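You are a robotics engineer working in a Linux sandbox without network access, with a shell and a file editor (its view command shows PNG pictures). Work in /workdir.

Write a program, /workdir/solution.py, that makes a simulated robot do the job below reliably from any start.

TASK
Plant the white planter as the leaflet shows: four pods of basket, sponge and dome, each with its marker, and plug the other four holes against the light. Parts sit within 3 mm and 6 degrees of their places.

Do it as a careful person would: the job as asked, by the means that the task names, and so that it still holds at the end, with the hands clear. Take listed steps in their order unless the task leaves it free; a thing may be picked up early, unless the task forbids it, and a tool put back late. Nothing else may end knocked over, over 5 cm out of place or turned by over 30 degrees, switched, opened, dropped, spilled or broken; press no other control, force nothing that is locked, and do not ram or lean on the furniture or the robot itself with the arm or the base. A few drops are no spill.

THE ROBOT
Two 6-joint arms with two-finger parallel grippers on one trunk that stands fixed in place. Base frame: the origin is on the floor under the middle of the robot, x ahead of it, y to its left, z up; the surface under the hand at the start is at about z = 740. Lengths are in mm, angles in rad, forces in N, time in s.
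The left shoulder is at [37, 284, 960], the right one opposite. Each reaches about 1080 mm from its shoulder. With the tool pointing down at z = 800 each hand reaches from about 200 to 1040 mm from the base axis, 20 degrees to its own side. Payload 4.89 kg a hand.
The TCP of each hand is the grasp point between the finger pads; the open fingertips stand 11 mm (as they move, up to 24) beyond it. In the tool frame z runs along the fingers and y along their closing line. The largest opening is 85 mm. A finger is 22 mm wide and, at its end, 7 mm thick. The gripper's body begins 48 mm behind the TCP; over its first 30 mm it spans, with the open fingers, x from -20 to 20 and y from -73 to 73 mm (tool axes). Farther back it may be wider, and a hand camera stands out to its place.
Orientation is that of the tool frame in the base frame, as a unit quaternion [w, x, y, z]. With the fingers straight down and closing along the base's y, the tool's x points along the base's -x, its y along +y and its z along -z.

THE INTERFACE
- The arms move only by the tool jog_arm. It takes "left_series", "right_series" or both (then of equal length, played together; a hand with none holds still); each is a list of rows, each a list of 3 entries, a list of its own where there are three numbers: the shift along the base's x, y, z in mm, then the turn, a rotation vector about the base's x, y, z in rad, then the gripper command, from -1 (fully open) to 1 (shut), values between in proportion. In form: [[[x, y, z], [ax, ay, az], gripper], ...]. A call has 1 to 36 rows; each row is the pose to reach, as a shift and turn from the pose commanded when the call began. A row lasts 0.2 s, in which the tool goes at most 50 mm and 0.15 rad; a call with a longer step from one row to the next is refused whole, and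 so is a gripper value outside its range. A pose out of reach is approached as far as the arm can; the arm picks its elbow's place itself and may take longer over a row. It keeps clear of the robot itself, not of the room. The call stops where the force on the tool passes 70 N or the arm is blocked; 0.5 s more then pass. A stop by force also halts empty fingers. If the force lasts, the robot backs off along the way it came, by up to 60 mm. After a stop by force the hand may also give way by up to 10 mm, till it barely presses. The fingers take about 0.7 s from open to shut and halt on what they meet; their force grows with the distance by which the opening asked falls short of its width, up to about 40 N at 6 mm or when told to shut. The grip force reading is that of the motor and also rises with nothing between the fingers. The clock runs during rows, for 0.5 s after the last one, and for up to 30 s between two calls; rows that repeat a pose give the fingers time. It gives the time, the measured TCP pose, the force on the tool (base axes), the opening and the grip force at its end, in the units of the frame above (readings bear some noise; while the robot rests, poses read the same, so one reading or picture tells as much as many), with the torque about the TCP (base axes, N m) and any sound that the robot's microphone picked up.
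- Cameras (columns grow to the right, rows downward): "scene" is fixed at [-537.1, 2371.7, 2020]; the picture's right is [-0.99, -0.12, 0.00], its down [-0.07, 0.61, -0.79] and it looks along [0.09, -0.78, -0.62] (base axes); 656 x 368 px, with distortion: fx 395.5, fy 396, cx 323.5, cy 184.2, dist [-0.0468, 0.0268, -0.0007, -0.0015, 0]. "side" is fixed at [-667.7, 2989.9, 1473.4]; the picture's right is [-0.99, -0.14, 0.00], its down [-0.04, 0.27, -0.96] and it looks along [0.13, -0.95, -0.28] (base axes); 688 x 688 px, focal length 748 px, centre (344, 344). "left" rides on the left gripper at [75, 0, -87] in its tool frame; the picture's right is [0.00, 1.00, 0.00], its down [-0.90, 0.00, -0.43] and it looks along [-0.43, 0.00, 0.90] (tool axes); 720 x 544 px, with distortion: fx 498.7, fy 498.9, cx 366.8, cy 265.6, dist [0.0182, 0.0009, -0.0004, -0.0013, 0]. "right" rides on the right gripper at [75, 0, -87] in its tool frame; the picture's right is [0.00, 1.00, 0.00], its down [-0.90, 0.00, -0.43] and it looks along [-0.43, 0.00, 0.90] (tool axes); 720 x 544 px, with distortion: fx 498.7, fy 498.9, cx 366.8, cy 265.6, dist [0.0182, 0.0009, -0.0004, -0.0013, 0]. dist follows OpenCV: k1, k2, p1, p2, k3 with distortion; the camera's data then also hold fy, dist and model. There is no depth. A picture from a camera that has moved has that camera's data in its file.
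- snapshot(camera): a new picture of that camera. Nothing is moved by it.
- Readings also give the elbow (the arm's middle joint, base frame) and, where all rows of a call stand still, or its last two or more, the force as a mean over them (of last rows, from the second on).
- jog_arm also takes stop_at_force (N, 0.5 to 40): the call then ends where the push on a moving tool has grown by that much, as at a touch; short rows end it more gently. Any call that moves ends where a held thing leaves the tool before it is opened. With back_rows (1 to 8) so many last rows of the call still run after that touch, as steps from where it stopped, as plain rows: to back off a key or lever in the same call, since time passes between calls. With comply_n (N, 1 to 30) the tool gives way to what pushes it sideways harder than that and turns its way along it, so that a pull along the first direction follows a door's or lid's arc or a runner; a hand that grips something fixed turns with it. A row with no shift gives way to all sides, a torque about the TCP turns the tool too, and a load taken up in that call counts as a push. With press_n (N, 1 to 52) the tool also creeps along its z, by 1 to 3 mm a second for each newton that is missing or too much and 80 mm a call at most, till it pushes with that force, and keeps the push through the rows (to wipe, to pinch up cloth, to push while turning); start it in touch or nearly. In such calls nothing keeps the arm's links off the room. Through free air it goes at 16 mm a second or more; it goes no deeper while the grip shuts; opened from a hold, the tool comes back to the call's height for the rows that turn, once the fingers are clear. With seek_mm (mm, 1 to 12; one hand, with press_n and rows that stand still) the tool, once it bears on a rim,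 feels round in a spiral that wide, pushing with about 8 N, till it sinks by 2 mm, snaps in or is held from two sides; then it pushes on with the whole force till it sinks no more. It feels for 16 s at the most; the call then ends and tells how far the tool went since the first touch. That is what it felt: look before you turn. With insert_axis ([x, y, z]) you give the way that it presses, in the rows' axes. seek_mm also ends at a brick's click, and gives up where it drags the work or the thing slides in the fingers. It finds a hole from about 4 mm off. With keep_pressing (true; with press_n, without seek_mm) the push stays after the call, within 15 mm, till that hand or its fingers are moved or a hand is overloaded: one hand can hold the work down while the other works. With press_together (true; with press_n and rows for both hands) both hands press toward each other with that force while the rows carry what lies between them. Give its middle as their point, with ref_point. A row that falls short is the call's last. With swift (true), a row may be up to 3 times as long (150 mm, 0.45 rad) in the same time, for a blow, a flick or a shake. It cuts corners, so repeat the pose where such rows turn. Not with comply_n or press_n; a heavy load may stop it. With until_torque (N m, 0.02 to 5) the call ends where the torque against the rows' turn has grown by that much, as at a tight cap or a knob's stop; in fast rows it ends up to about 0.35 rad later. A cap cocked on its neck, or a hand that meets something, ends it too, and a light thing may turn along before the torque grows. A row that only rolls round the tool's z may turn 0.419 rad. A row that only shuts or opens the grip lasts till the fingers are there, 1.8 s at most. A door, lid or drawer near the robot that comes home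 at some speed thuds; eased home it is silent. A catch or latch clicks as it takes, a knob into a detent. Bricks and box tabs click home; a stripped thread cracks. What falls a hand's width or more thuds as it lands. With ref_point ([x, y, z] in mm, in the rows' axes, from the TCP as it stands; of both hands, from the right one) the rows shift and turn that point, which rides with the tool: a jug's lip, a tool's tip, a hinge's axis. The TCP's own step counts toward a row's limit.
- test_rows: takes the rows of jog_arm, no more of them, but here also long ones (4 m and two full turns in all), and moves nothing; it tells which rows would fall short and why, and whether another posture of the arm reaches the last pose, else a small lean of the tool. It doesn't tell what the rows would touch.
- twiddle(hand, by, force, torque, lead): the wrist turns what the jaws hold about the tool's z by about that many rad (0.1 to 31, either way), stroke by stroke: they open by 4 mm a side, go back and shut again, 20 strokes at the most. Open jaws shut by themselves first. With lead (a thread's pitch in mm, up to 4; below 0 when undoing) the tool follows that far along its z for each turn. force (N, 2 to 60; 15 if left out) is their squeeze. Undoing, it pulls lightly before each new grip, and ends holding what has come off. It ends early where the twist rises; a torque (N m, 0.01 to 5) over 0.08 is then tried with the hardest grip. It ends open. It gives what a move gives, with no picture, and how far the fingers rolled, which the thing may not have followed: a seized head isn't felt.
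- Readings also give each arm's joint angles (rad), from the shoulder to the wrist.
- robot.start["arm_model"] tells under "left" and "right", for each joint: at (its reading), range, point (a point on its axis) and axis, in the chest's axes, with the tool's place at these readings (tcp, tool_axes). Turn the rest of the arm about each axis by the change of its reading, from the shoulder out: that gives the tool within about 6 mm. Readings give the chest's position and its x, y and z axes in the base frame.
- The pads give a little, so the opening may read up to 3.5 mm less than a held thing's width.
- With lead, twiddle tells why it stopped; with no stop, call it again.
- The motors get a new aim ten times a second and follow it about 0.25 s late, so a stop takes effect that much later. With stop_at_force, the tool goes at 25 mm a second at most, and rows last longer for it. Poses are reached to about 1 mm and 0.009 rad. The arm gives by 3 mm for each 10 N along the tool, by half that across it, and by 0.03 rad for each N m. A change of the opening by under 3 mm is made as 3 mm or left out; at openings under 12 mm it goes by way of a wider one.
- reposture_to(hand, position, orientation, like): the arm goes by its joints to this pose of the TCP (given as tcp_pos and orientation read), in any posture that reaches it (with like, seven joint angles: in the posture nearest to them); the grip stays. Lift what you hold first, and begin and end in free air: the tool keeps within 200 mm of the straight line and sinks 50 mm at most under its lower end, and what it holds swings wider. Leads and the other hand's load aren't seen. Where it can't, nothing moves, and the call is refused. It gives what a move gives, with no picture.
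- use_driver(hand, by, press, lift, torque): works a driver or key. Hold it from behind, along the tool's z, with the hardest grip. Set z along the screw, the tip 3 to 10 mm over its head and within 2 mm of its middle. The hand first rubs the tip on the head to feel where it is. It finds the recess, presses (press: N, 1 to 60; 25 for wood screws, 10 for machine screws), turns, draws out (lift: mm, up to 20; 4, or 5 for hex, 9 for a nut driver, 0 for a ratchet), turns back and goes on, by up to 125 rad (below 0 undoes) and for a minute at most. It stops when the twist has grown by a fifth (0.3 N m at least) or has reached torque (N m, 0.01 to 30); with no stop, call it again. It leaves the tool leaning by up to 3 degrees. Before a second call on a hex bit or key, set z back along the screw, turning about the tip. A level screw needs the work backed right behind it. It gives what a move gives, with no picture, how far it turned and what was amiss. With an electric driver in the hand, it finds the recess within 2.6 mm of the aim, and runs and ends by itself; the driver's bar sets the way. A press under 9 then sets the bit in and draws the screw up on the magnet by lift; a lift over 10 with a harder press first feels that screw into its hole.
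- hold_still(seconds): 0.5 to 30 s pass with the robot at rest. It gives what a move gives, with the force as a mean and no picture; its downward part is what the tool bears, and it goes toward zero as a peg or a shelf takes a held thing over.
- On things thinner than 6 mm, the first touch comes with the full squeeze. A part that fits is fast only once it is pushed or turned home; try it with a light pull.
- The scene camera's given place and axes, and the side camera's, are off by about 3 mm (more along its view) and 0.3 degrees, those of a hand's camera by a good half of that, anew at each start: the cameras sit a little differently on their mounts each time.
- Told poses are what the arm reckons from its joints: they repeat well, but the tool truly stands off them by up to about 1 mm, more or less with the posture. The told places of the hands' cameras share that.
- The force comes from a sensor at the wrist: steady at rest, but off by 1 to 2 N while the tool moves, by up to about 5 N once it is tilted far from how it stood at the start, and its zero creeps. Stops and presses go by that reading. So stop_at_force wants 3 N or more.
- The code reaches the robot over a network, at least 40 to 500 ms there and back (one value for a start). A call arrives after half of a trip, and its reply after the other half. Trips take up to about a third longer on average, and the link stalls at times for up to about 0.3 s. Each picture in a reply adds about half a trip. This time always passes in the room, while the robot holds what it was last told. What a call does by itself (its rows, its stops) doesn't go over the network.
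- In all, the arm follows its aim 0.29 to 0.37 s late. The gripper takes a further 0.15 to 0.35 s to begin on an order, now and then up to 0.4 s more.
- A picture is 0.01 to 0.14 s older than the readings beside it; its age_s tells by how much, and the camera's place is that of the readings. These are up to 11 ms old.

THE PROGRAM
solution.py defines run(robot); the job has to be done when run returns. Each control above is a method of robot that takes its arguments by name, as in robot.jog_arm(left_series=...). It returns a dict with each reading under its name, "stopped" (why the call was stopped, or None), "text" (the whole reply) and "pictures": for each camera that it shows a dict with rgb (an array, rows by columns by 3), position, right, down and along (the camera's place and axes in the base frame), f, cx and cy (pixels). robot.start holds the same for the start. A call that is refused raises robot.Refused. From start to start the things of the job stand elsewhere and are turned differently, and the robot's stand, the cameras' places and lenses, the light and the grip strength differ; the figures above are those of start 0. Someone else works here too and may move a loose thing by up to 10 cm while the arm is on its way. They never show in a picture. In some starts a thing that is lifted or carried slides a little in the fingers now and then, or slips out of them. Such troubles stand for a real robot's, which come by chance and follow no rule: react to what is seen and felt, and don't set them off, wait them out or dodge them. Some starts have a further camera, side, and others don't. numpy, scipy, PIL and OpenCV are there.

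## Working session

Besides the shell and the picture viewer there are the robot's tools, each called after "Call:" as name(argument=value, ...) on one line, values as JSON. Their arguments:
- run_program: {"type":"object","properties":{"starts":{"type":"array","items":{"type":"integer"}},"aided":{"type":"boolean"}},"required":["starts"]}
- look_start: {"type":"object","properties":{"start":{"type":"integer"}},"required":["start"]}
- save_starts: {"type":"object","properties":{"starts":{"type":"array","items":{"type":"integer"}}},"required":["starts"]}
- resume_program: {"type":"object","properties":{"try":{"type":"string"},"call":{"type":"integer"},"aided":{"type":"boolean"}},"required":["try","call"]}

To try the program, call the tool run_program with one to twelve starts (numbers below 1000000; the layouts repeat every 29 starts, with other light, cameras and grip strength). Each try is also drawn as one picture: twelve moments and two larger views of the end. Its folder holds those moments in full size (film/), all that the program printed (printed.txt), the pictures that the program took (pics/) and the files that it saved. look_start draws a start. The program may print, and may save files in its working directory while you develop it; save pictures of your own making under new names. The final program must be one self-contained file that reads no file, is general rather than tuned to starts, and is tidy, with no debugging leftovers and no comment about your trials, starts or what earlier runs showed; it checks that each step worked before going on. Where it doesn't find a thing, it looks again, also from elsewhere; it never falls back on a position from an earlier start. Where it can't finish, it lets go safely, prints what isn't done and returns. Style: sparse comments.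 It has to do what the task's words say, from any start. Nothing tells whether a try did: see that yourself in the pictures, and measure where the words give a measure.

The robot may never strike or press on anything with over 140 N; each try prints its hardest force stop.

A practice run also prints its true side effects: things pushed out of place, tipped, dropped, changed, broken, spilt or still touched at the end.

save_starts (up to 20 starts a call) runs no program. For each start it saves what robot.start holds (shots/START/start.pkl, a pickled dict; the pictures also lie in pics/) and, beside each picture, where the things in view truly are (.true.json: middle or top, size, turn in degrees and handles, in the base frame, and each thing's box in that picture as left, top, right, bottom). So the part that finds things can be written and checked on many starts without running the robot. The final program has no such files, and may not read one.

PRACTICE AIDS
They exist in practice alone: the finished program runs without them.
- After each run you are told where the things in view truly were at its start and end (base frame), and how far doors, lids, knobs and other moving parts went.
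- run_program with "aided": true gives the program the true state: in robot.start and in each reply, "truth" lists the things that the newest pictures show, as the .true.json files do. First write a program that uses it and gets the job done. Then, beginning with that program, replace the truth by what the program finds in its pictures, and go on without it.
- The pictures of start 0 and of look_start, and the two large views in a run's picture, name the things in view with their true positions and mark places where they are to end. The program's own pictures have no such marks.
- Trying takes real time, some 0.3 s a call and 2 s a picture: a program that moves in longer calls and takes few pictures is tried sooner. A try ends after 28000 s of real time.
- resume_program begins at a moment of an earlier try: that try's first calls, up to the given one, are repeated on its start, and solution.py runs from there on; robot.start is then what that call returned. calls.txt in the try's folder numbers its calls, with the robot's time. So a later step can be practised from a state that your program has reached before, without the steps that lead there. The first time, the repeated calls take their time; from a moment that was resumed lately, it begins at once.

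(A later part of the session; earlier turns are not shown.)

```bash
cd /workdir && cat src/e_parts.py
```

```text
# ---------------------------------------------------------------- parts

# profile: convex pieces as (radius, height) about the part's middle; plate: the fin or flag as (half width, from, to);
# seat: height of the middle once in place; hue: a marker's colour as (pale, green).
Kind = namedtuple("Kind", "name half profile plate seat hue")
BASKET = Kind("basket", 24, [[(10.25, -24), (14.75, 21.5)], [(20.75, 21.5), (20.75, 24)]], None, DECK - 21.5, None)
SPONGE = Kind("sponge", 19, [[(8, -19), (11.75, 19)]], None, DECK - 25, None)
DOME = Kind("dome", 16, [[(12.3, -16), (12.3, -9.7)], [(19.5, -9.7), (19.5, -8.5)],
                         [(16.5, -8.5), (16.2, 5), (14, 11.5), (7.5, 15.2), (1, 16)]], None, DECK + 12, None)
PLUG = Kind("plug", 10, [[(13.5, -10), (13.5, -2.6)], [(19.4, -2.6), (19.4, -1)]], (12.5, -1, 9.5), DECK + 3.5, None)
MARKERS = [Kind(name + " marker", 43, [[(1.5, -43), (3.25, -36), (3.25, -15)], [(5.5, -15), (5.5, -12.5)],
                                       [(2.5, -12.5), (2.5, 22)]], (14, 22, 43), DECK + 15, hue)
           for name, hue in (("basil", (-0.28, 0.95)), ("dill", (-1.0, 0.76)), ("thyme", (0.62, -0.82)),
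                             ("mint", (-1.25, 0.19)))]
KINDS = {kind.name: kind for kind in (BASKET, SPONGE, DOME, PLUG, *MARKERS)}
RING = circle(28)


def pieces_of(kind, cut):
    """The convex pieces of a part as point sets, without what lies below the cut."""
    pieces = []
    for piece in kind.profile:
        radii, heights = np.transpose(piece)
        if heights[-1] > cut:
            heights_left = np.unique(np.maximum(heights, cut))
            pieces.append(np.vstack([RING * np.interp(h, heights, radii) + h * Z for h in heights_left]))
    if kind.plate:
        half, low, high = kind.plate
        arch = [[half * x, side, low + (high - low) * y] for x, y, _ in circle(16)[:9] for side in (-1.2, 1.2)]
        pieces.append(np.array(arch) if kind is PLUG else box_corners((-half, -1.5, low), (half, 1.5, high)))
    return pieces


def corner_distance(a, b):
    """The signed distance from a square corner, given those from its two faces."""
    return np.hypot(np.maximum(a, 0), np.maximum(b, 0)) + np.minimum(np.maximum(a, b), 0)


class Part:
    """A part's middle p and its axes R; cut is the height up to which it is sunk in a hole."""

    def __init__(self, kind, p, R, cut=-99.0):
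        self.kind, self.p, self.R, self.cut = kind, np.array(p, float), R, cut
        self.pieces = pieces_of(kind, cut)
        self.misfit = 0.0

    def moved(self, p, R):
        other = copy.copy(self)
        other.p, other.R = p, R
        return other

    @property
    def axis(self):
        return self.R[:, 2]

    @property
    def tilt(self):
        return angle(self.axis, Z)

    def points(self):
        return self.p + np.vstack(self.pieces) @ self.R.T

    def distance(self, points):
        height = (points - self.p) @ self.axis
        radius = np.sqrt(np.maximum(((points - self.p) ** 2).sum(axis=-1) - height ** 2, 0))
        plate = [[(self.kind.plate[0], h) for h in self.kind.plate[1:]]] if self.kind.plate else []
        result = np.inf
        for piece in self.kind.profile + plate:
            radii, heights = np.transpose(piece)
            beyond = np.maximum(heights[0] - height, height - heights[-1])
            result = np.minimum(result, corner_distance(radius - np.interp(height, heights, radii), beyond))
        return result


def nearest_hue(pale, green):
    """The number of the marker colour that is closest, and how much of it there is."""
    hues = np.array([marker.hue for marker in MARKERS], np.float32)
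    along = np.stack([pale, green], axis=-1) @ unit(hues).T.astype(np.float32)
    nearest = along.argmax(axis=-1)
    return nearest, along.max(axis=-1) / np.linalg.norm(hues, axis=1)[nearest]


def read_rings(views, planter):
    """Which slot has the ring of which marker's colour."""
    points = placed(np.vstack([slot + 6.7 * RING for slot in SLOTS]), planter)
    samples = np.array([[sample(view.seen(image), view.project(points)) for image in (view.pale, view.green)]
                        for view in views])
    colours = known_mean(samples.reshape(len(views), 2, len(SLOTS), -1), (0, 3), 0).T
    ringed = np.argsort(-np.linalg.norm(colours - np.median(colours, axis=0), axis=1))[:4]
    hues = unit([marker.hue for marker in MARKERS])
    order = max(itertools.permutations(ringed), key=lambda slots: (unit(colours[list(slots)]) * hues).sum())
    return {marker.name: int(slot) for marker, slot in zip(MARKERS, order)}


def against_wood(view, kind):
    """How much each pixel looks like this kind of part rather than like wood."""
    if kind.hue:
        nearest, strength = nearest_hue(view.pale, view.green)
        return ramp(strength, 0.32, 0.62) * (nearest == MARKERS.index(kind))
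    if kind is SPONGE:
        peat = ramp(view.paler - 1.5 * view.green, 0.08, 0.26) * ramp(-view.bright, 0.15, 0.5)
        return np.maximum(peat, ramp(-view.bright, 1.2, 1.7) * ramp(view.green, 0.12, 0.04))
    if kind is PLUG:
        return np.maximum(ramp(view.paler, 0.12, 0.36), ramp(-view.bright, 1.3, 1.8))
    return ramp(view.paler, 0.12, 0.36) if kind is BASKET else ramp(view.paler, 0.1, 0.3)


def against_deck(view, kind, bare):
    """The same against the grey deck, of which the bare pixels are given."""
    pale, green, light = (image - surrounding(image, bare) for image in (view.pale, view.green, view.light))
    if kind.hue:
        return against_wood(view, kind) * ramp(np.hypot(pale, green), 0.25, 0.45)
    if kind is SPONGE:
        return ramp(-pale, 0.1, 0.24) * (green < 0.05)
    if kind is PLUG:
        return ramp(-light, 0.08, 0.3)
    return ramp(light, 0.2, 0.55) * (np.hypot(pale, green) < 0.4)


class Patch:
    """The piece of a view around one part, in which outlines are drawn and compared."""

    def __init__(self, view, image, part, size):
        self.view, self.size = view, size
        self.mm = 2 * (np.hypot(part.kind.half, 20) + 12) / size
        self.scale = norm(part.p - view.at) / view.focal[0] / self.mm
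        self.origin = view.project(part.p) - size / 2 / self.scale
        warp = np.column_stack([np.eye(2), -self.origin]) * self.scale
        target = cv2.warpAffine(image, warp, (size, size), borderValue=np.nan)
        self.known, self.target = np.isfinite(target).astype(np.float32), np.nan_to_num(target)
        if part.kind is BASKET:
            slot = cv2.getStructuringElement(cv2.MORPH_ELLIPSE, (int(5 / self.mm) * 2 + 1,) * 2)
            self.target = cv2.morphologyEx(self.target, cv2.MORPH_CLOSE, slot)

    def draw(self, part):
        mask = np.zeros((self.size, self.size), np.float32)
        pixels = ((self.view.project(part.points()) - self.origin) * self.scale).astype(np.float32)
        start = 0
        for piece in part.pieces:
            hull = cv2.convexHull(pixels[start:start + len(piece)])[:, 0]
            hull -= 0.4 * np.sign(hull - hull.mean(axis=0))
            cv2.fillConvexPoly(mask, (hull * 16).round().astype(np.int32), 1.0, shift=4)
            start += len(piece)
        return mask * self.known


def misfit(patches, part):
    """0 where the outline matches the pictures, 1 where it covers nothing like the part."""
    wrong = area = 0
    for patch in patches:
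        drawn = patch.draw(part)
        near = cv2.dilate(drawn, np.ones((int(4 / patch.mm) * 2 + 1,) * 2, np.uint8))
        wrong += (abs(drawn - patch.target) * near).sum() * patch.mm ** 2
        area += drawn.sum() * patch.mm ** 2
    return wrong / area if area > 60 else 1.0


def unexplained(patches, part):
    return sum((patch.draw(part) * (1 - 2 * patch.target)).sum() * patch.mm ** 2 for patch in patches)


def shifted(part, step):
    return part.moved(part.p + step[:3], Rotation.from_rotvec(step[3:]).as_matrix() @ part.R)


def free_moves(part):
    """Unit steps (shift, rotation) in all the ways that change a part's outline."""
    lever = 1 / max(part.kind.half, 20)
    turns = part.R.T[:3 if part.kind.hue else 2] * lever * np.array([[1], [1], [3]])[:3 if part.kind.hue else 2]
    return np.vstack([np.eye(6)[:3], np.column_stack([0 * turns, turns])])


def fit_outline(patches, part, moves, blurs, stiffness=0.0):
    """Gauss-Newton steps along the given moves; stiffness pulls each of them back to the start."""
    gone = np.zeros(len(moves))
    stiffness = np.eye(len(moves)) * stiffness
    for width in blurs:
        step = max(0.6 * width, 0.5)
        trials = [(shifted(part, move * step), shifted(part, -move * step)) for move in moves]
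        normal, pull = stiffness + 0.02 * np.eye(len(moves)), -stiffness @ gone
        for patch in patches:
            def soft(image):
                return cv2.GaussianBlur(image, (0, 0), max(width / patch.mm, 0.9)).ravel() * patch.mm
            slopes = np.array([soft(patch.draw(a) - patch.draw(b)) for a, b in trials]) / (2 * step)
            normal = normal + width * slopes @ slopes.T
            pull = pull + width * slopes @ soft(patch.target * patch.known - patch.draw(part))
        change = np.linalg.solve(normal + 0.02 * np.diag(np.diag(normal)), pull)
        change *= min(1, 3 * width / max(norm(change), 1e-9))
        part, gone = shifted(part, change @ moves), gone + change
    return part


def pointing(axis, side=None):
    x = across(axis)[0] if side is None else unit(side - axis * (side @ axis))
    return np.column_stack([x, np.cross(axis, x), axis])


def poses_to_try(kind, spot):
    """A part turned every way, each with the bulk of it at the spot."""
    bulk = {"basket": 7, "sponge": 2, "dome": 0, "plug": -3}.get(kind.name, 14)
    model = Part(kind, spot, np.eye(3))
    for tilt, count in ((0, 1), (30, 6), (58, 10), (86, 24 if kind.hue else 14), (110, 10), (145, 5), (180, 1)):
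        for azimuth in np.arange(count) * 360 / count:
            axis = leaning(azimuth, tilt)
            yield model.moved(spot - bulk * axis, pointing(axis, heading(azimuth + 90)))


def fin_direction(views, plug):
    """The plug turned so that its x runs along the edges that show on its disc."""
    u, v = np.meshgrid(*[np.arange(-17, 17.1, 0.5)] * 2)
    points = plug.p + np.dstack([u, v, np.ones_like(u)]) @ plug.R.T
    doubled = 0
    for view in views:
        down, right = np.gradient(blur(sample(view.seen(view.light), view.project(points)), 1.5))
        doubled += np.nansum((right + 1j * down) ** 2 * (np.hypot(u, v) < 12.5))
    return plug.moved(plug.p, plug.R @ turn(Z, np.degrees(np.angle(doubled)) / 2 + 90))


def edge_share(views, part, others, play, foot=None):
    """The share of the part's outline, beyond the foot, that shows as an edge, the part being off by play at most."""
    steps = np.arange(-3.6, 3.7, 0.4)
    shifts = play * np.vstack([np.zeros(3), 0.5 * circle(6), circle(12)])
    hits = []
    for view in views:
        mask = view.outlines([part]).astype(np.float32)
        border = (mask > cv2.erode(mask, np.ones((3, 3)))) & (True if foot is None else ~view.outline(foot))
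        outward = -unit(np.dstack(np.gradient(blur(mask, 1.5)))[border][:, ::-1])
        scale = view.focal[0] / norm(part.p - view.at)
        lines = np.argwhere(border)[:, None, ::-1] + outward[:, None] * steps[:, None] * scale
        hidden = view.outlines([other for other in others if norm(other.p - view.at) < norm(part.p - view.at)], grow=2)
        if len(lines):
            slope = np.linalg.norm([np.gradient(sample(view.seen(image, hidden), lines), steps, axis=1)
                                    for image in (view.light, view.pale, view.green)], axis=0)
            expected = outward @ (view.project(part.p + shifts) - view.project(part.p)).T / scale
            found = (abs(steps[slope.argmax(axis=1), None] - expected) < 1.1) & (slope.max(axis=1) > 0.04)[:, None]
            hits += list(found[np.isfinite(slope).all(axis=1)])
    return np.mean(hits, axis=0).max() if len(hits) > 40 else 0.0


def peat_tint(views, mouth):
    """How much browner than a basket's flange the inside of its mouth is."""
    colours = []
    for points in (mouth + 17.5 * RING, np.vstack([mouth - 4 * Z + radius * RING for radius in (3, 5, 7)])):
        red, green, blue = np.log(2 + known_mean(np.array(
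            [[sample(view.seen(view.rgb[..., i]), view.project(points)) for i in range(3)] for view in views]), (0, 2)))
        colours.append(red - blue - 1.5 * (2 * green - red - blue))
    return colours[1] - colours[0]


def spots_of(views, images, levels, size):
    """Places, the plainest first, at which all views show something of about this size."""
    volume = []
    for z in levels:
        points = np.dstack([GROUND, np.full(GROUND.shape[:2], z)])
        values = np.array([sample(image, view.project(points)) for view, image in zip(views, images)])
        agreed = np.nansum(values, axis=0) / np.maximum(np.isfinite(values).sum(axis=0) + 0.3, 2.3)
        volume.append(blur(agreed.astype(np.float32) ** 2, size / CELL))
    volume = np.array(volume)
    peaks = np.argwhere((volume == ndimage.maximum_filter(volume, (9, 5, 5))) & (volume > 0.25))
    return [np.r_[GROUND[i, j], levels[k]] for k, i, j in sorted(peaks, key=lambda peak: -volume[tuple(peak)])]


def thickened(image, size):
    return cv2.dilate(np.nan_to_num(image), np.ones((size, size))) + 0 * image


def kind_by_brightness(views, images, spot):
    """Baskets are lighter than the wood, plugs darker, domes about as light."""
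    shown = np.concatenate([view.bright[view.outline(spot + 19 * RING) & (np.nan_to_num(image) > 0.8)]
                            for view, image in zip(views, images)] + [[0]])
    return PLUG if np.median(shown) < -0.45 else BASKET if np.percentile(shown, 80) > 0.38 else DOME


def parts_distance(points, parts, reach):
    """The distance to the nearest part, as far as that is under reach."""
    flat = np.reshape(points, (-1, 3))
    result = np.full(len(flat), float(reach))
    for part in parts:
        near = ((flat - part.p) ** 2).sum(axis=1) < (reach + part.kind.half + 10) ** 2
        if near.any():
            result[near] = np.minimum(result[near], part.distance(flat[near]))
    return result.reshape(np.shape(points)[:-1])
```

```bash
cd /workdir && cat src/f_room.py src/g_plan.py
```

```text
# ---------------------------------------------------------------- the room as the robot knows it

def block_distance(local, block):
    """The signed distance from a block's sides, for points in the frame of its fixture."""
    return corner_distance(abs(local[..., 0] - block.u) - block.half_u + block.corner,
                           abs(local[..., 1]) - block.half_v + block.corner) - block.corner


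class Room:
    """Where the table, the planter, the boards, the leaflet and the parts are."""

    def __init__(self, views, planter):
        self.planter, self.table = planter, find_table(views)
        self.loose, self.set, self.boards = [], set(), {}
        behind = (GROUND[..., 0] > planter[0] + 120) & (GROUND[..., 0] < self.table[:, 0].max())
        self.leaflet = find_leaflet(views, [view.outline(self.planter_corners()) for view in views],
                                    behind & (abs(GROUND[..., 1] - planter[1]) < 250))
        for side in (1, -1):
            self.find_board(views, side)

    def find_board(self, views, side):
        blocks = BASKET_BOARD if side > 0 else DOME_BOARD
        pose, contrast = find_board(views, [self.cover(view) for view in views], blocks,
                                    (GROUND[..., 1] - self.planter[1]) * side > 120)
        if contrast > 0.35 or side not in self.boards:
            self.boards[side] = blocks, pose

    def align_marker_rack(self):
        """The markers that stand in the rack show its place better than its own ends do."""
        blocks, pose = self.boards[-1]
        slots = placed(grid([75], [-108, -36, 36, 108], 0), pose)[:, :2]
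        offsets = [min(part.p[:2] - slots, key=norm) for part in self.loose if part.kind.hue and part.tilt < 5]
        offsets = [offset for offset in offsets if norm(offset) < 30]
        if len(offsets) > 1:
            self.boards[-1] = blocks, pose + np.r_[np.median(offsets, axis=0), 0]

    def deck_middle(self):
        return np.array([*self.planter[:2], DECK])

    def refit_planter(self, views, reaches, doubt):
        """Corrects the planter's pose; gives how many of its edges fit."""
        covered = [view.outlines(self.parts() + ([view.arm.carried(*view.tool)] if view.arm.held else []), grow=5)
                   for view in views]
        pose, count = fit_planter(views, self.planter, reaches, covered=covered, doubt=doubt)
        if count >= 20:
            self.planter = pose
        return count

    def on_deck(self, part):
        return bool(self.level(part.p) == DECK and part.p[2] > DECK - 30)

    def seated(self, kind, site):
        """The part as it stands when it is in its place."""
        p = placed((SLOTS if kind.hue else HOLES)[[site]], self.planter)[0]
        floor = DECK + 2.5 * (kind in (SPONGE, DOME))
        return Part(kind, [p[0], p[1], kind.seat], turn(Z, self.planter[2]), floor - kind.seat)

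    def site_of(self, part, sites):
        """The one of the sites in which the part already sits as it should, or None."""
        for site in sites:
            seated = self.seated(part.kind, site)
            askew = angle(part.R[:, 0], seated.R[:, 0]) if part.kind.plate else 0
            if norm(part.p - seated.p) < 2.8 and part.tilt < 5 and min(askew, 180 - askew) < 4:
                return site
        return None

    def in_place(self, views, kind, site):
        """Whether the views show such a part in the site."""
        part = self.seated(kind, site)
        mouth = np.array([*part.p[:2], DECK + 2.5])
        if kind is SPONGE:
            self._dbg = round(peat_tint(views, mouth), 2)
            return peat_tint(views, mouth) > 0.2 and self.in_place(views, BASKET, site)
        others = [other for other in self.parts() if norm((other.p - part.p)[:2]) > 5]
        foot = mouth + 23.5 * RING if kind is DOME else mouth + 10 * RING if kind.hue else None
        share = edge_share(views, part, others, 1.5 if foot is None else 2.4, foot)
        self._dbg = round(share, 2)
        return share > (0.5 if kind.hue else 0.75 if kind is DOME else 0.65)

    def parts(self, but=None):
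        in_place = [self.seated(KINDS[name], site) for name, site in sorted(self.set) if name != SPONGE.name]
        return [part for part in self.loose if part is not but] + in_place

    def planter_corners(self):
        return placed(np.vstack([rounded_box(158.5, 76, 32, z, 12)[0] for z in (TABLE, RIM)]), self.planter)

    def leaflet_corners(self):
        ends = [-LEAFLET_HALF_WIDTH, LEAFLET_HALF_WIDTH]
        return placed(np.vstack([leaflet_face(ends, TABLE), leaflet_face(ends, LEAFLET_TOP),
                                 grid(ends, [LEAFLET_HALF_DEPTH], TABLE)]), self.leaflet)

    def cover(self, view):
        """The pixels that show the planter, the leaflet or what lies beyond the table."""
        return (view.outline(self.planter_corners(), grow=3) | view.outline(self.leaflet_corners(), grow=6)
                | ~view.outline(self.table))

    def evidence(self, view, kind, others=(), high=False):
        """How much each pixel speaks for such a part, NaN where that can't be told; high: above the deck."""
        image, hidden, taken = against_wood(view, kind), self.cover(view), view.outlines(others, grow=2)
        if high:
            bare = view.outline(placed(rounded_box(152, 69.5, 28, DECK, 12)[0], self.planter)) & ~taken
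            for centres, radius in ((HOLES, HOLE_RADIUS + 1), (SLOTS, RING_RADIUS + 1.5)):
                for centre in centres:
                    bare &= ~view.outline(placed(centre + radius * RING, self.planter))
            image, hidden = np.where(bare, against_deck(view, kind, bare & ~view.hidden), image), hidden & ~bare
        return view.seen(image, hidden | taken)

    def blocks(self):
        return [([PLANTER], self.planter)] + list(self.boards.values())

    def level(self, points, margin=0.0):
        """The height of what lies under these points, the fixtures grown by the margin."""
        level = np.full(np.shape(points)[:-1], TABLE)
        for blocks, pose in self.blocks():
            local = within(points, pose)
            for block in blocks:
                level = np.where(block_distance(local, block) < margin, np.maximum(level, block.top), level)
        return level

    def unsupported(self, part):
        """By how much the part would hover over, or be sunk into, what it stands on."""
        points = part.points()
        return max(-(points[:, 2] - self.level(points, -4)).min(), (points[:, 2] - self.level(points, 4)).min(), 0)

    def leaflet_distance(self, points):
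        u, v, z = np.moveaxis(within(points, self.leaflet), -1, 0)
        face = ((z - TABLE) * LEAFLET_SLOPE - LEAFLET_HALF_DEPTH - v) / np.hypot(1, LEAFLET_SLOPE)
        return corner_distance(abs(u) - LEAFLET_HALF_WIDTH, np.maximum(face, z - LEAFLET_TOP)) - 8

    def planter_distance(self, points):
        side, z = block_distance(within(points, self.planter), PLANTER), points[..., 2]
        return np.minimum(corner_distance(side, z - DECK), corner_distance(abs(side + 2) - 2, z - RIM))

    def distance(self, points, parts):
        """How far the points are from everything that the arm must not touch."""
        x, y, z = np.moveaxis(points, -1, 0)
        gaps = [z - TABLE, y - self.table[:, 1].min() - 10, corner_distance(np.hypot(x, y) - 130, z - 1100),
                self.leaflet_distance(points), self.planter_distance(points)]
        for blocks, pose in self.boards.values():
            local = within(points, pose)
            gaps += [corner_distance(block_distance(local, block) - 1.5, z - block.top) for block in blocks]
        return np.minimum(np.min(gaps, axis=0), parts_distance(points, parts, 110))

    def standing(self, kind, spot):
        """The ways in which a part could stand upright at the spot: on a surface or sunk in a rack."""
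        for level in {float(self.level(spot, margin)) for margin in (-6, 6)}:
            in_rack = BOARD < level < DECK
            if kind.hue and level > BOARD:
                yield from (Part(kind, [*spot[:2], level + 15], turn(Z, yaw), -15) for yaw in (-90, -45, 0, 45))
            elif not kind.hue:
                yield Part(kind, [*spot[:2], level + kind.half], np.eye(3))
                if in_rack and kind in (BASKET, SPONGE):
                    yield Part(kind, [*spot[:2], BOARD + kind.half], np.eye(3), level - BOARD - kind.half)
        for site in range(len(HOLES) * (kind is not SPONGE)):
            if norm((self.seated(kind, site).p - spot)[:2]) < 10:
                yield self.seated(kind, site)

    def fit_part(self, views, images, kind, spot, tries=6):
        """The resting pose near the spot that fits the pictures best; upright unless they speak against it."""
        guesses = list(poses_to_try(kind, spot))
        coarse = [Patch(view, image, guesses[0], 64) for view, image in zip(views, images)]
        guesses.sort(key=lambda guess: unexplained(coarse, guess))
        distinct = []
        for guess in guesses:
            if len(distinct) < tries and all(angle(guess.axis, other.axis) > 40 for other in distinct):
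                distinct.append(guess)

        def cost(part, patches):
            area = sum(patch.draw(part).sum() * patch.mm ** 2 for patch in patches)
            doubt = 0.025 + 0.015 * max(self.unsupported(part) - 2, 0) if part.tilt > 0.01 else 0
            doubt += 0.06 * (0.01 < part.tilt < 12)
            return unexplained(patches, part) + doubt * area

        def improved(part, patches, blurs, upright):
            slides = np.eye(6)[[0, 1, 5] if kind.hue else [0, 1]] * [1, 1, 1, 1, 1, 0.15]
            return fit_outline(patches, part, slides if upright else free_moves(part), blurs)

        fits = []
        for upright, group in ((True, list(self.standing(kind, spot))), (False, distinct)):
            group = [improved(guess, coarse, (3, 3, 2, 2, 1.5, 1.5), upright) for guess in group]
            fits += [(fit, upright) for fit in sorted(group, key=lambda fit: cost(fit, coarse))[:2]]
        centre = min((fit for fit, _ in fits), key=lambda fit: cost(fit, coarse))
        fine = [Patch(view, image, centre, 128) for view, image in zip(views, images)]
        part = min((improved(fit, fine, (1.2, 0.8, 0.8), upright) for fit, upright in fits),
                   key=lambda fit: cost(fit, fine))
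        part.misfit = misfit(fine, part)
        hovering = (part.points()[:, 2] - self.level(part.points())).min()
        if abs(hovering) < 2 and part.cut == -99:
            part.p[2] -= hovering
        if kind.hue and part.R[1, 0] > 0:
            part.R = part.R @ turn(Z, 180)
        return fin_direction(views, part) if kind is PLUG else part

    def forget_moved(self, views):
        """Drops the loose parts at whose places the views show none."""
        for part in list(self.loose):
            showing = [view for view in views if np.isfinite(sample(view.seen(view.light), view.project(part.p)))]
            patches = [Patch(view, self.evidence(view, part.kind, self.parts(but=part), self.on_deck(part)), part, 96)
                       for view in showing]
            if sum(patch.draw(part).sum() * patch.mm ** 2 for patch in patches) > 300 and misfit(patches, part) > 0.5:
                self.loose.remove(part)

    def missing(self):
        return [kind for kind in KINDS.values() if len(self.loose_of(kind)) < self.left_of(kind)]

    def find_parts(self, views, kinds, high=False):
        """Adds the loose parts of these kinds that the views show on the table or, if high, on the deck."""
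        floor = DECK if high else TABLE
        for look in (*MARKERS, *((BASKET, DOME, PLUG) if high else (DOME,)), SPONGE):
            family = [look] if high or look is not DOME else [BASKET, DOME, PLUG]
            if not any(kind in kinds for kind in family):
                continue
            images = [self.evidence(view, look, self.parts(), high) for view in views]
            if look.hue:
                spots = spots_of(views, [thickened(image, 9) for image in images], floor + np.r_[3, 20:90:15], 5)
            else:
                spots = spots_of(views, images, floor + np.r_[6:60:10], 7)
            for spot in spots[:6 * len(family)]:
                if parts_distance(spot, self.parts(), 60) < 6 or high and self.level(spot) < DECK:
                    continue
                kind = family[0] if len(family) == 1 else kind_by_brightness(views, images, spot)
                part = self.fit_part(views, images, kind, spot, tries=4)
                if (kind in kinds and part.misfit < 0.6 and parts_distance(part.p, self.parts(), 60) > 4
                        and (part.cut > -99 or self.unsupported(part) < 9)):
                    self.loose.append(part)
        for kind in kinds:
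            for surplus in sorted(self.loose_of(kind), key=lambda part: part.misfit)[self.left_of(kind):]:
                self.loose.remove(surplus)

    def loose_of(self, kind):
        return [part for part in self.loose if part.kind is kind]

    def left_of(self, kind):
        """How many parts of this kind are not yet in place."""
        return (1 if kind.hue else 4) - sum(name == kind.name for name, _ in self.set)
# ---------------------------------------------------------------- ways, viewpoints and grasps

JOINT_RADII = [66, 66, 72, 60, 78]
MAX_TOOL_TILT = 63.0


def hand_spheres(opening):
    """The gripper and its camera as spheres (x, y, z, radius) in the tool's frame."""
    inner, tip, link = opening / 2, finger_reach(opening), min(73, opening / 2 + 45)
    widths = (-11, -5.5, 0, 5.5, 11)
    half = [(x, y, tip - back, 0) for x in widths for y in (inner, inner + 7) for back in (0, 7, 16, 26, 36)]
    half += [(x, inner + 14.5, tip - back, 0) for x in widths for back in (7, 18, 30)]
    half += [(0, inner + 13, tip - 44, 15), (0, inner + 20, tip - 58, 19), (0, link - 19, -58, 24), (0, 22, -68, 24)]
    middle = [(0, 0, -104, 44), (0, 0, -140, 44), (0, 0, -180, 50), (52, 0, -97, 34), (76, 0, -95, 34)]
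    return np.vstack([half, np.multiply(half, [1, -1, 1, 1]), middle])


def clearance(room, arm, poses, opening, parts, held=None):
    """For each pose, the least distance of the arm, and of what it holds, from everything else."""
    hand = hand_spheres(opening)
    if held is not None:
        hand = np.vstack([hand, np.pad(held.points()[::2], ((0, 0), (0, 1)))])
    points = np.array([np.vstack([p + hand[:, :3] @ R.T, arm.posture(p, R).joints]) for p, R in poses])
    off = points - arm.rest * [1, -1, 1]
    other_arm = corner_distance(np.hypot(off[..., 0], off[..., 1]) - 95, -25 - off[..., 2])
    return (np.minimum(room.distance(points, parts), other_arm) - np.r_[hand[:, 3], JOINT_RADII]).min(axis=1)


def route(room, arm, p, R):
    """Poses that lead there, straight or over the top of things; None if there is no such way."""
    parts, start, goal = room.parts(), (arm.p, arm.R), (p, R)
    step = 45 if arm.held is None else 32

    def gaps(poses):
        return clearance(room, arm, poses, arm.opening, parts, arm.held)

    def fine(a, b, need):
        poses = arm.way(*a, *b, step=18)
        return all(arm.reaches(*pose) for pose in poses[1:]) and (gaps(poses) >= need(np.array([q for q, _ in poses]))).all()

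    first, last = gaps([start, goal])
    if fine(start, goal, lambda q: np.minimum(24, np.minimum(first + 0.2 * np.linalg.norm(q - arm.p, axis=1),
                                                             last + 0.2 * np.linalg.norm(q - p, axis=1)) - 2)):
        return arm.way(*start, *goal, step)
    for back, height in itertools.product((0, 70, 150), (830, 870, 910, 950, 1000, 1060, 1130)):
        up, over = (((q - back * unit((q - arm.base) * [1, 1, 0])) * [1, 1, 0] + max(q[2], height) * Z, axes)
                    for q, axes in (start, goal))
        if (min(gaps([up, over])) >= 22 and fine(start, up, lambda q: min(first, 10) - 3)
                and fine(over, goal, lambda q: min(last, 10) - 3) and fine(up, over, lambda q: 20)):
            legs = [arm.way(*a, *b, size) for a, b, size in ((start, up, 30), (up, over, step), (over, goal, 28))
                    if norm(a[0] - b[0]) + 100 * norm(a[1] - b[1]) > 0.5]
            return [pose for leg in legs for pose in leg + leg[-1:]][:-1]
    return None


def sight_gap(room, eye, target, parts):
    """How far the line of sight through the target, down to the table, keeps from what would hide or back it."""
    level = DECK if target[2] > DECK - 30 and room.level(target) == DECK else TABLE
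    end = eye + (target - eye) * (eye[2] - level) / max(eye[2] - target[2], 1)
    line = np.linspace(eye, end, 40)
    gap = np.minimum(room.leaflet_distance(line), parts_distance(line, parts, 70)).min()
    if level == TABLE:
        edge = min((end - room.table.min(axis=0))[:2].min(), (room.table.max(axis=0) - end)[:2].min())
        gap = min(gap, room.planter_distance(line).min(), edge)
    return gap


def viewpoints(room, arm, target, tilt, distance, azimuth=None, earlier=(), parts=None):
    """Tool poses for a look at the target, the best first: as near the wishes as may be, unlike earlier views."""
    now, options = arm.posture(arm.p, arm.R).twist, []
    for turned, lean, scale in itertools.product(range(0, 360, 20), (1, 0.7, 0.4, 0), (1, 1.3, 1.7)):
        toward = leaning(turned, tilt * lean)
        p, R = arm.viewpoint(target, toward, distance * scale, turned - 180, above=7)
        if arm.reaches(p, R):
            twist = arm.posture(p, R).twist
            cost = 3 * (1 - lean) + 2.5 * (scale - 1) + abs(twist - now) / 200 + (twist / 130) ** 2
            cost += sum(max(0, 1.3 * tilt - angle(toward, view.at - target)) / (0.3 * tilt) for view in earlier)
            if azimuth is not None:
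                cost += angle(heading(turned), heading(azimuth)) / 15
            if parts is not None:
                cost += np.clip(28 - sight_gap(room, target + toward * distance * scale, target, parts), 0, 45) / 9
            options.append((cost, p, R))
    for _, p, R in sorted(options, key=lambda option: option[0]):
        if clearance(room, arm, [(p, R)], arm.opening, room.parts())[0] > 26:
            yield p, R


# piece: the one that is gripped; height: where on the axis; depth: how far the fingertips should reach past that;
# asks: the openings that are asked in turn until the grip bites; fits: whether the part can be set in its place so.
# The thin dome may crack when the fingers close on it, so they are set to its width and pushed down over it.
Grip = namedtuple("Grip", "piece height width depth asks flat fits")
GRIPS = {"basket": [Grip(1, 22.75, 41.5, 9, [36], False, True), Grip(0, -14, 23, 8, [19], False, False)],
         "sponge": [Grip(0, 14, 23.5, 9, [20], False, True), Grip(0, -10, 19, 8, [15.5], False, False)],
         "dome": [Grip(2, 1.5, 32.65, 7, [], False, True), Grip(1, -9, 39, 7, [37.5, 34.4], False, False)],
         "plug": [Grip(2, 6, 3, 4.9, [0], True, True), Grip(1, -2.5, 39.5, 6, [35], False, False)],
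         "marker": [Grip(3, 34, 3, 9, [0], True, True), Grip(2, 8, 5, 4, [0], False, True)]}
MAX_DROP = {"basket": 17, "sponge": 30, "dome": 2, "plug": 2, "marker": 16}
Plan = namedtuple("Plan", "cost grip p R opening site")
Placing = namedtuple("Placing", "cost site p R")


def family(kind):
    return kind.name.split()[-1]


@functools.cache
def grasps(name):
    """The tool poses, in the part's frame, at which the pads meet nothing but the gripped piece."""
    pieces, found = pieces_of(KINDS[name], -99), []
    for grip in GRIPS[family(KINDS[name])]:
        rest = np.vstack([np.zeros((0, 3))] + [piece for i, piece in enumerate(pieces) if i != grip.piece])
        tip = finger_reach(grip.width)
        for azimuth, lean in itertools.product((0, 180) if grip.flat else range(0, 360, 15), range(-180, 180, 10)):
            R = tool_axes(-leaning(azimuth, lean), heading(azimuth + 90))
            for aside, share in itertools.product((0, -5, 5, -8, 8), (1, 0.7, 0.45)):
                p = grip.height * Z - R @ [aside, 0, tip - share * grip.depth]
                x, y, z = ((rest - p) @ R).T
                if not ((abs(y) > grip.width / 2 - 0.5) & (abs(x) < 13) & (z < tip + 2) | (z < -44)).any():
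                    cost = 2 * (1 - share) + (aside / 7) ** 2 + (0 if grip.fits else 1) + 2 * (grip.width == 5)
                    found.append((cost, grip, lean, p, R))
    return found


def in_hand(part, p, R):
    """The part in the frame of a tool at this pose."""
    return Part(part.kind, (part.p - p) @ R, R.T @ part.R)


def release_opening(grip):
    return max(grip.width + 9, 16)


def plan_placing(room, arm, held, grip, sites, parts):
    """The best tool pose for letting the held part go in one of the sites, or None."""
    kind, options = held.kind, []
    hand = hand_spheres(release_opening(grip))
    lowest = ((hand[:, :3] - held.p) @ held.axis - hand[:, 3]).min()
    least = max(0, RIM + 1 - (kind.seat + lowest))
    drops = np.arange(least, MAX_DROP[family(kind)] + 0.1, 5 if kind.hue and not grip.flat else 99)
    if angle(held.axis, -Z) > MAX_TOOL_TILT:
        return None
    for site, yaw, drop in itertools.product(sites, (0, 180) if grip.flat else range(0, 360, 15), drops):
        seated = room.seated(kind, site)
        R = turn(Z, yaw) @ seated.R @ held.R.T
        p = seated.p + drop * Z - R @ held.p
        if arm.reaches(p, R) and arm.reaches(p + 70 * Z, R):
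            cost = drop / (8 if kind.hue else 25) + (arm.posture(p, R).twist / 110) ** 2
            cost += 3 * (bool(kind.hue) and grip.flat and yaw == 180) + (R[:, 2] @ unit(arm.base - p) + 0.5) * 0.6
            options.append(Placing(cost, site, p, R))
    for option in sorted(options, key=lambda option: option.cost):
        p, R = option.p, option.R
        gaps = clearance(room, arm, [(p, R), (p + 30 * Z, R), (p - 45 * R[:, 2], R)], release_opening(grip), parts)
        if gaps[0] > 0.5 and min(gaps[1:]) > 9:
            return option
    return None


def plan_grasp(room, arm, part, sites, tries):
    """The best way to take the part so that it can be set in a site or, failing that, laid down better."""
    parts, placings, best, options = room.parts(but=part), {}, None, []
    whim = np.random.default_rng(tries).normal(size=3) * min(tries, 3) / 2
    if not part.kind.plate and part.tilt > 1:
        part = part.moved(part.p, pointing(part.axis, Z))
    for cost, grip, lean, p, R in grasps(part.kind.name):
        p, R = part.p + part.R @ p, part.R @ R
        tilt = np.degrees(np.arccos(np.clip(-R[2, 2], -1, 1)))
        if tilt < (MAX_TOOL_TILT - 8 if grip.asks else 23):
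            direct = grip.fits and abs(lean) < MAX_TOOL_TILT
            cost += (tilt / (45 if grip.asks else 20)) ** 2 + 3 * R[2, 1] ** 2 + ((lean / 45) ** 2 if direct else 9 + abs(lean) / 30)
            options.append((cost + 0.25 * (1 + R[0, 0]) + whim @ (R[:, 0] + R[:, 2]), grip, lean, p, R, direct))
    for cost, grip, lean, p, R, direct in sorted(options, key=lambda option: option[0]):
        if best and cost > best.cost - 0.2:
            break
        back = p - 40 * R[:, 2]
        if not (arm.reaches(p, R) and arm.reaches(back, R) and arm.reaches(p + 55 * Z, R)):
            continue
        cost += 0.3 * (arm.posture(p, R).twist / 110) ** 2
        site = None
        if direct:
            held = in_hand(part, p, R)
            key = (grip.height, lean, round(held.p[0]), round(held.p[2]), grip.flat and held.R[0, 0] > 0)
            if key not in placings:
                placings[key] = plan_placing(room, arm, held, grip, sites, parts)
            cost, site = (cost + placings[key].cost, placings[key].site) if placings[key] else (cost + 9, None)
        openings = ((0, max(grip.width + 15, 24)), (0.8, max(grip.width + 9, 14))) if grip.asks else ((0, grip.width),)
        for extra, opening in openings:
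            if best and cost + extra > best.cost:
                break
            lower = finger_reach(grip.width) - finger_reach(opening)
            gaps = clearance(room, arm, [(p + (lower - d) * R[:, 2], R) for d in (0, 8, 20, 40)], opening, parts)
            total = cost + extra + max(0, 5 - gaps.min()) ** 2 / 5
            if gaps.min() > 0.2 and gaps[-1] > 5 and (best is None or total < best.cost):
                touch = 1.5 * (grip.width == 5 and gaps[0] < 2)
                best = Plan(total, grip, p - touch * Z, R, opening, site)
    return best


def inspection_poses(room, arm, then, R):
    """Tool places, the best first, at which the camera sees the held part against bare wood."""
    parts, options = room.parts(), []
    for dx, dy, z in itertools.product(range(-160, 161, 40), range(-160, 161, 40), (TABLE + 105, TABLE + 165)):
        p = np.array([arm.p[0] + dx, arm.p[1] + dy, z - (R @ arm.held.p)[2]])
        part = arm.carried(p, R)
        if arm.reaches(p, R) and room.level(part.p) < DECK:
            gap = sight_gap(room, p + R @ CAMERA_AT, part.p, parts)
            options.append(((norm(p - arm.p) + norm(then - p)) / 150 + max(0, 55 - gap) / 14, p))
    for _, p in sorted(options, key=lambda option: option[0]):
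        if clearance(room, arm, [(p, R)], arm.opening, parts, arm.held)[0] > 24:
            yield p, R


def resting_poses(room, arm, attempt):
    """Tool poses, the best first, for laying the held part in the open, upright or so that it is easier to take."""
    parts, kind = room.parts(), arm.held.kind
    near, wall, _ = room.table.min(axis=0)
    spots = grid(np.arange(near + 70, room.planter[0] + 130, 25), arm.sign * np.arange(0, 520, 25), 0)
    spots = spots[spots[:, 1] > wall + 190]
    spots[:, 2] = room.level(spots)
    space = np.minimum(parts_distance(spots + 15 * Z, parts, 110), room.leaflet_distance(spots + 60 * Z) / 1.5)
    space = np.minimum(space, room.planter_distance(spots + 60 * Z) / 1.5)
    spot_costs = np.where((room.level(spots, 32) == room.level(spots, -32)) & (space > 40) & (spots[:, 2] <= BOARD),
                          np.linalg.norm(spots - arm.p, axis=1) / 300 + (110 - np.minimum(space, 110)) / 30, np.inf)
    options = []
    for pitch, yaw in itertools.product(np.arange(-60, 61, 4), range(-120, 121, 30)):
        R = turn(Z, yaw) @ turn(Y, pitch) @ upright_tool()
        part = arm.carried(np.zeros(3), R)
        if part.tilt < 3 and not kind.hue:
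            cost = 0
        else:
            cost = 3 + (part.tilt / 20 if kind in (DOME, PLUG) else abs(part.tilt - 82) / 8)
            cost += angle(part.axis * [1, 1, 0], heading(arm.sign * (95, 50, -70)[attempt % 3])) / 35
        hand = hand_spheres(arm.opening)
        lowest = min(part.points()[:, 2].min() - 0.8, (hand[:, :3] @ R[2] - hand[:, 3]).min() - 2.5)
        if part.points()[:, 2].min() - lowest < 12:
            cost += (part.points()[:, 2].min() - lowest) / 5 + (yaw / 150) ** 2
            options += [(cost + spot_costs[i], spots[i] - [part.p[0], part.p[1], lowest], R)
                        for i in np.argsort(spot_costs)[:40]]
    for cost, p, R in sorted(options, key=lambda option: option[0]):
        if np.isfinite(cost) and arm.reaches(p, R) and arm.reaches(p + 50 * Z, R):
            gaps = clearance(room, arm, [(p, R), (p + 20 * Z, R)], arm.opening + 14, parts)
            if gaps[0] > 1 and gaps[1] > 12:
                yield p, R
```

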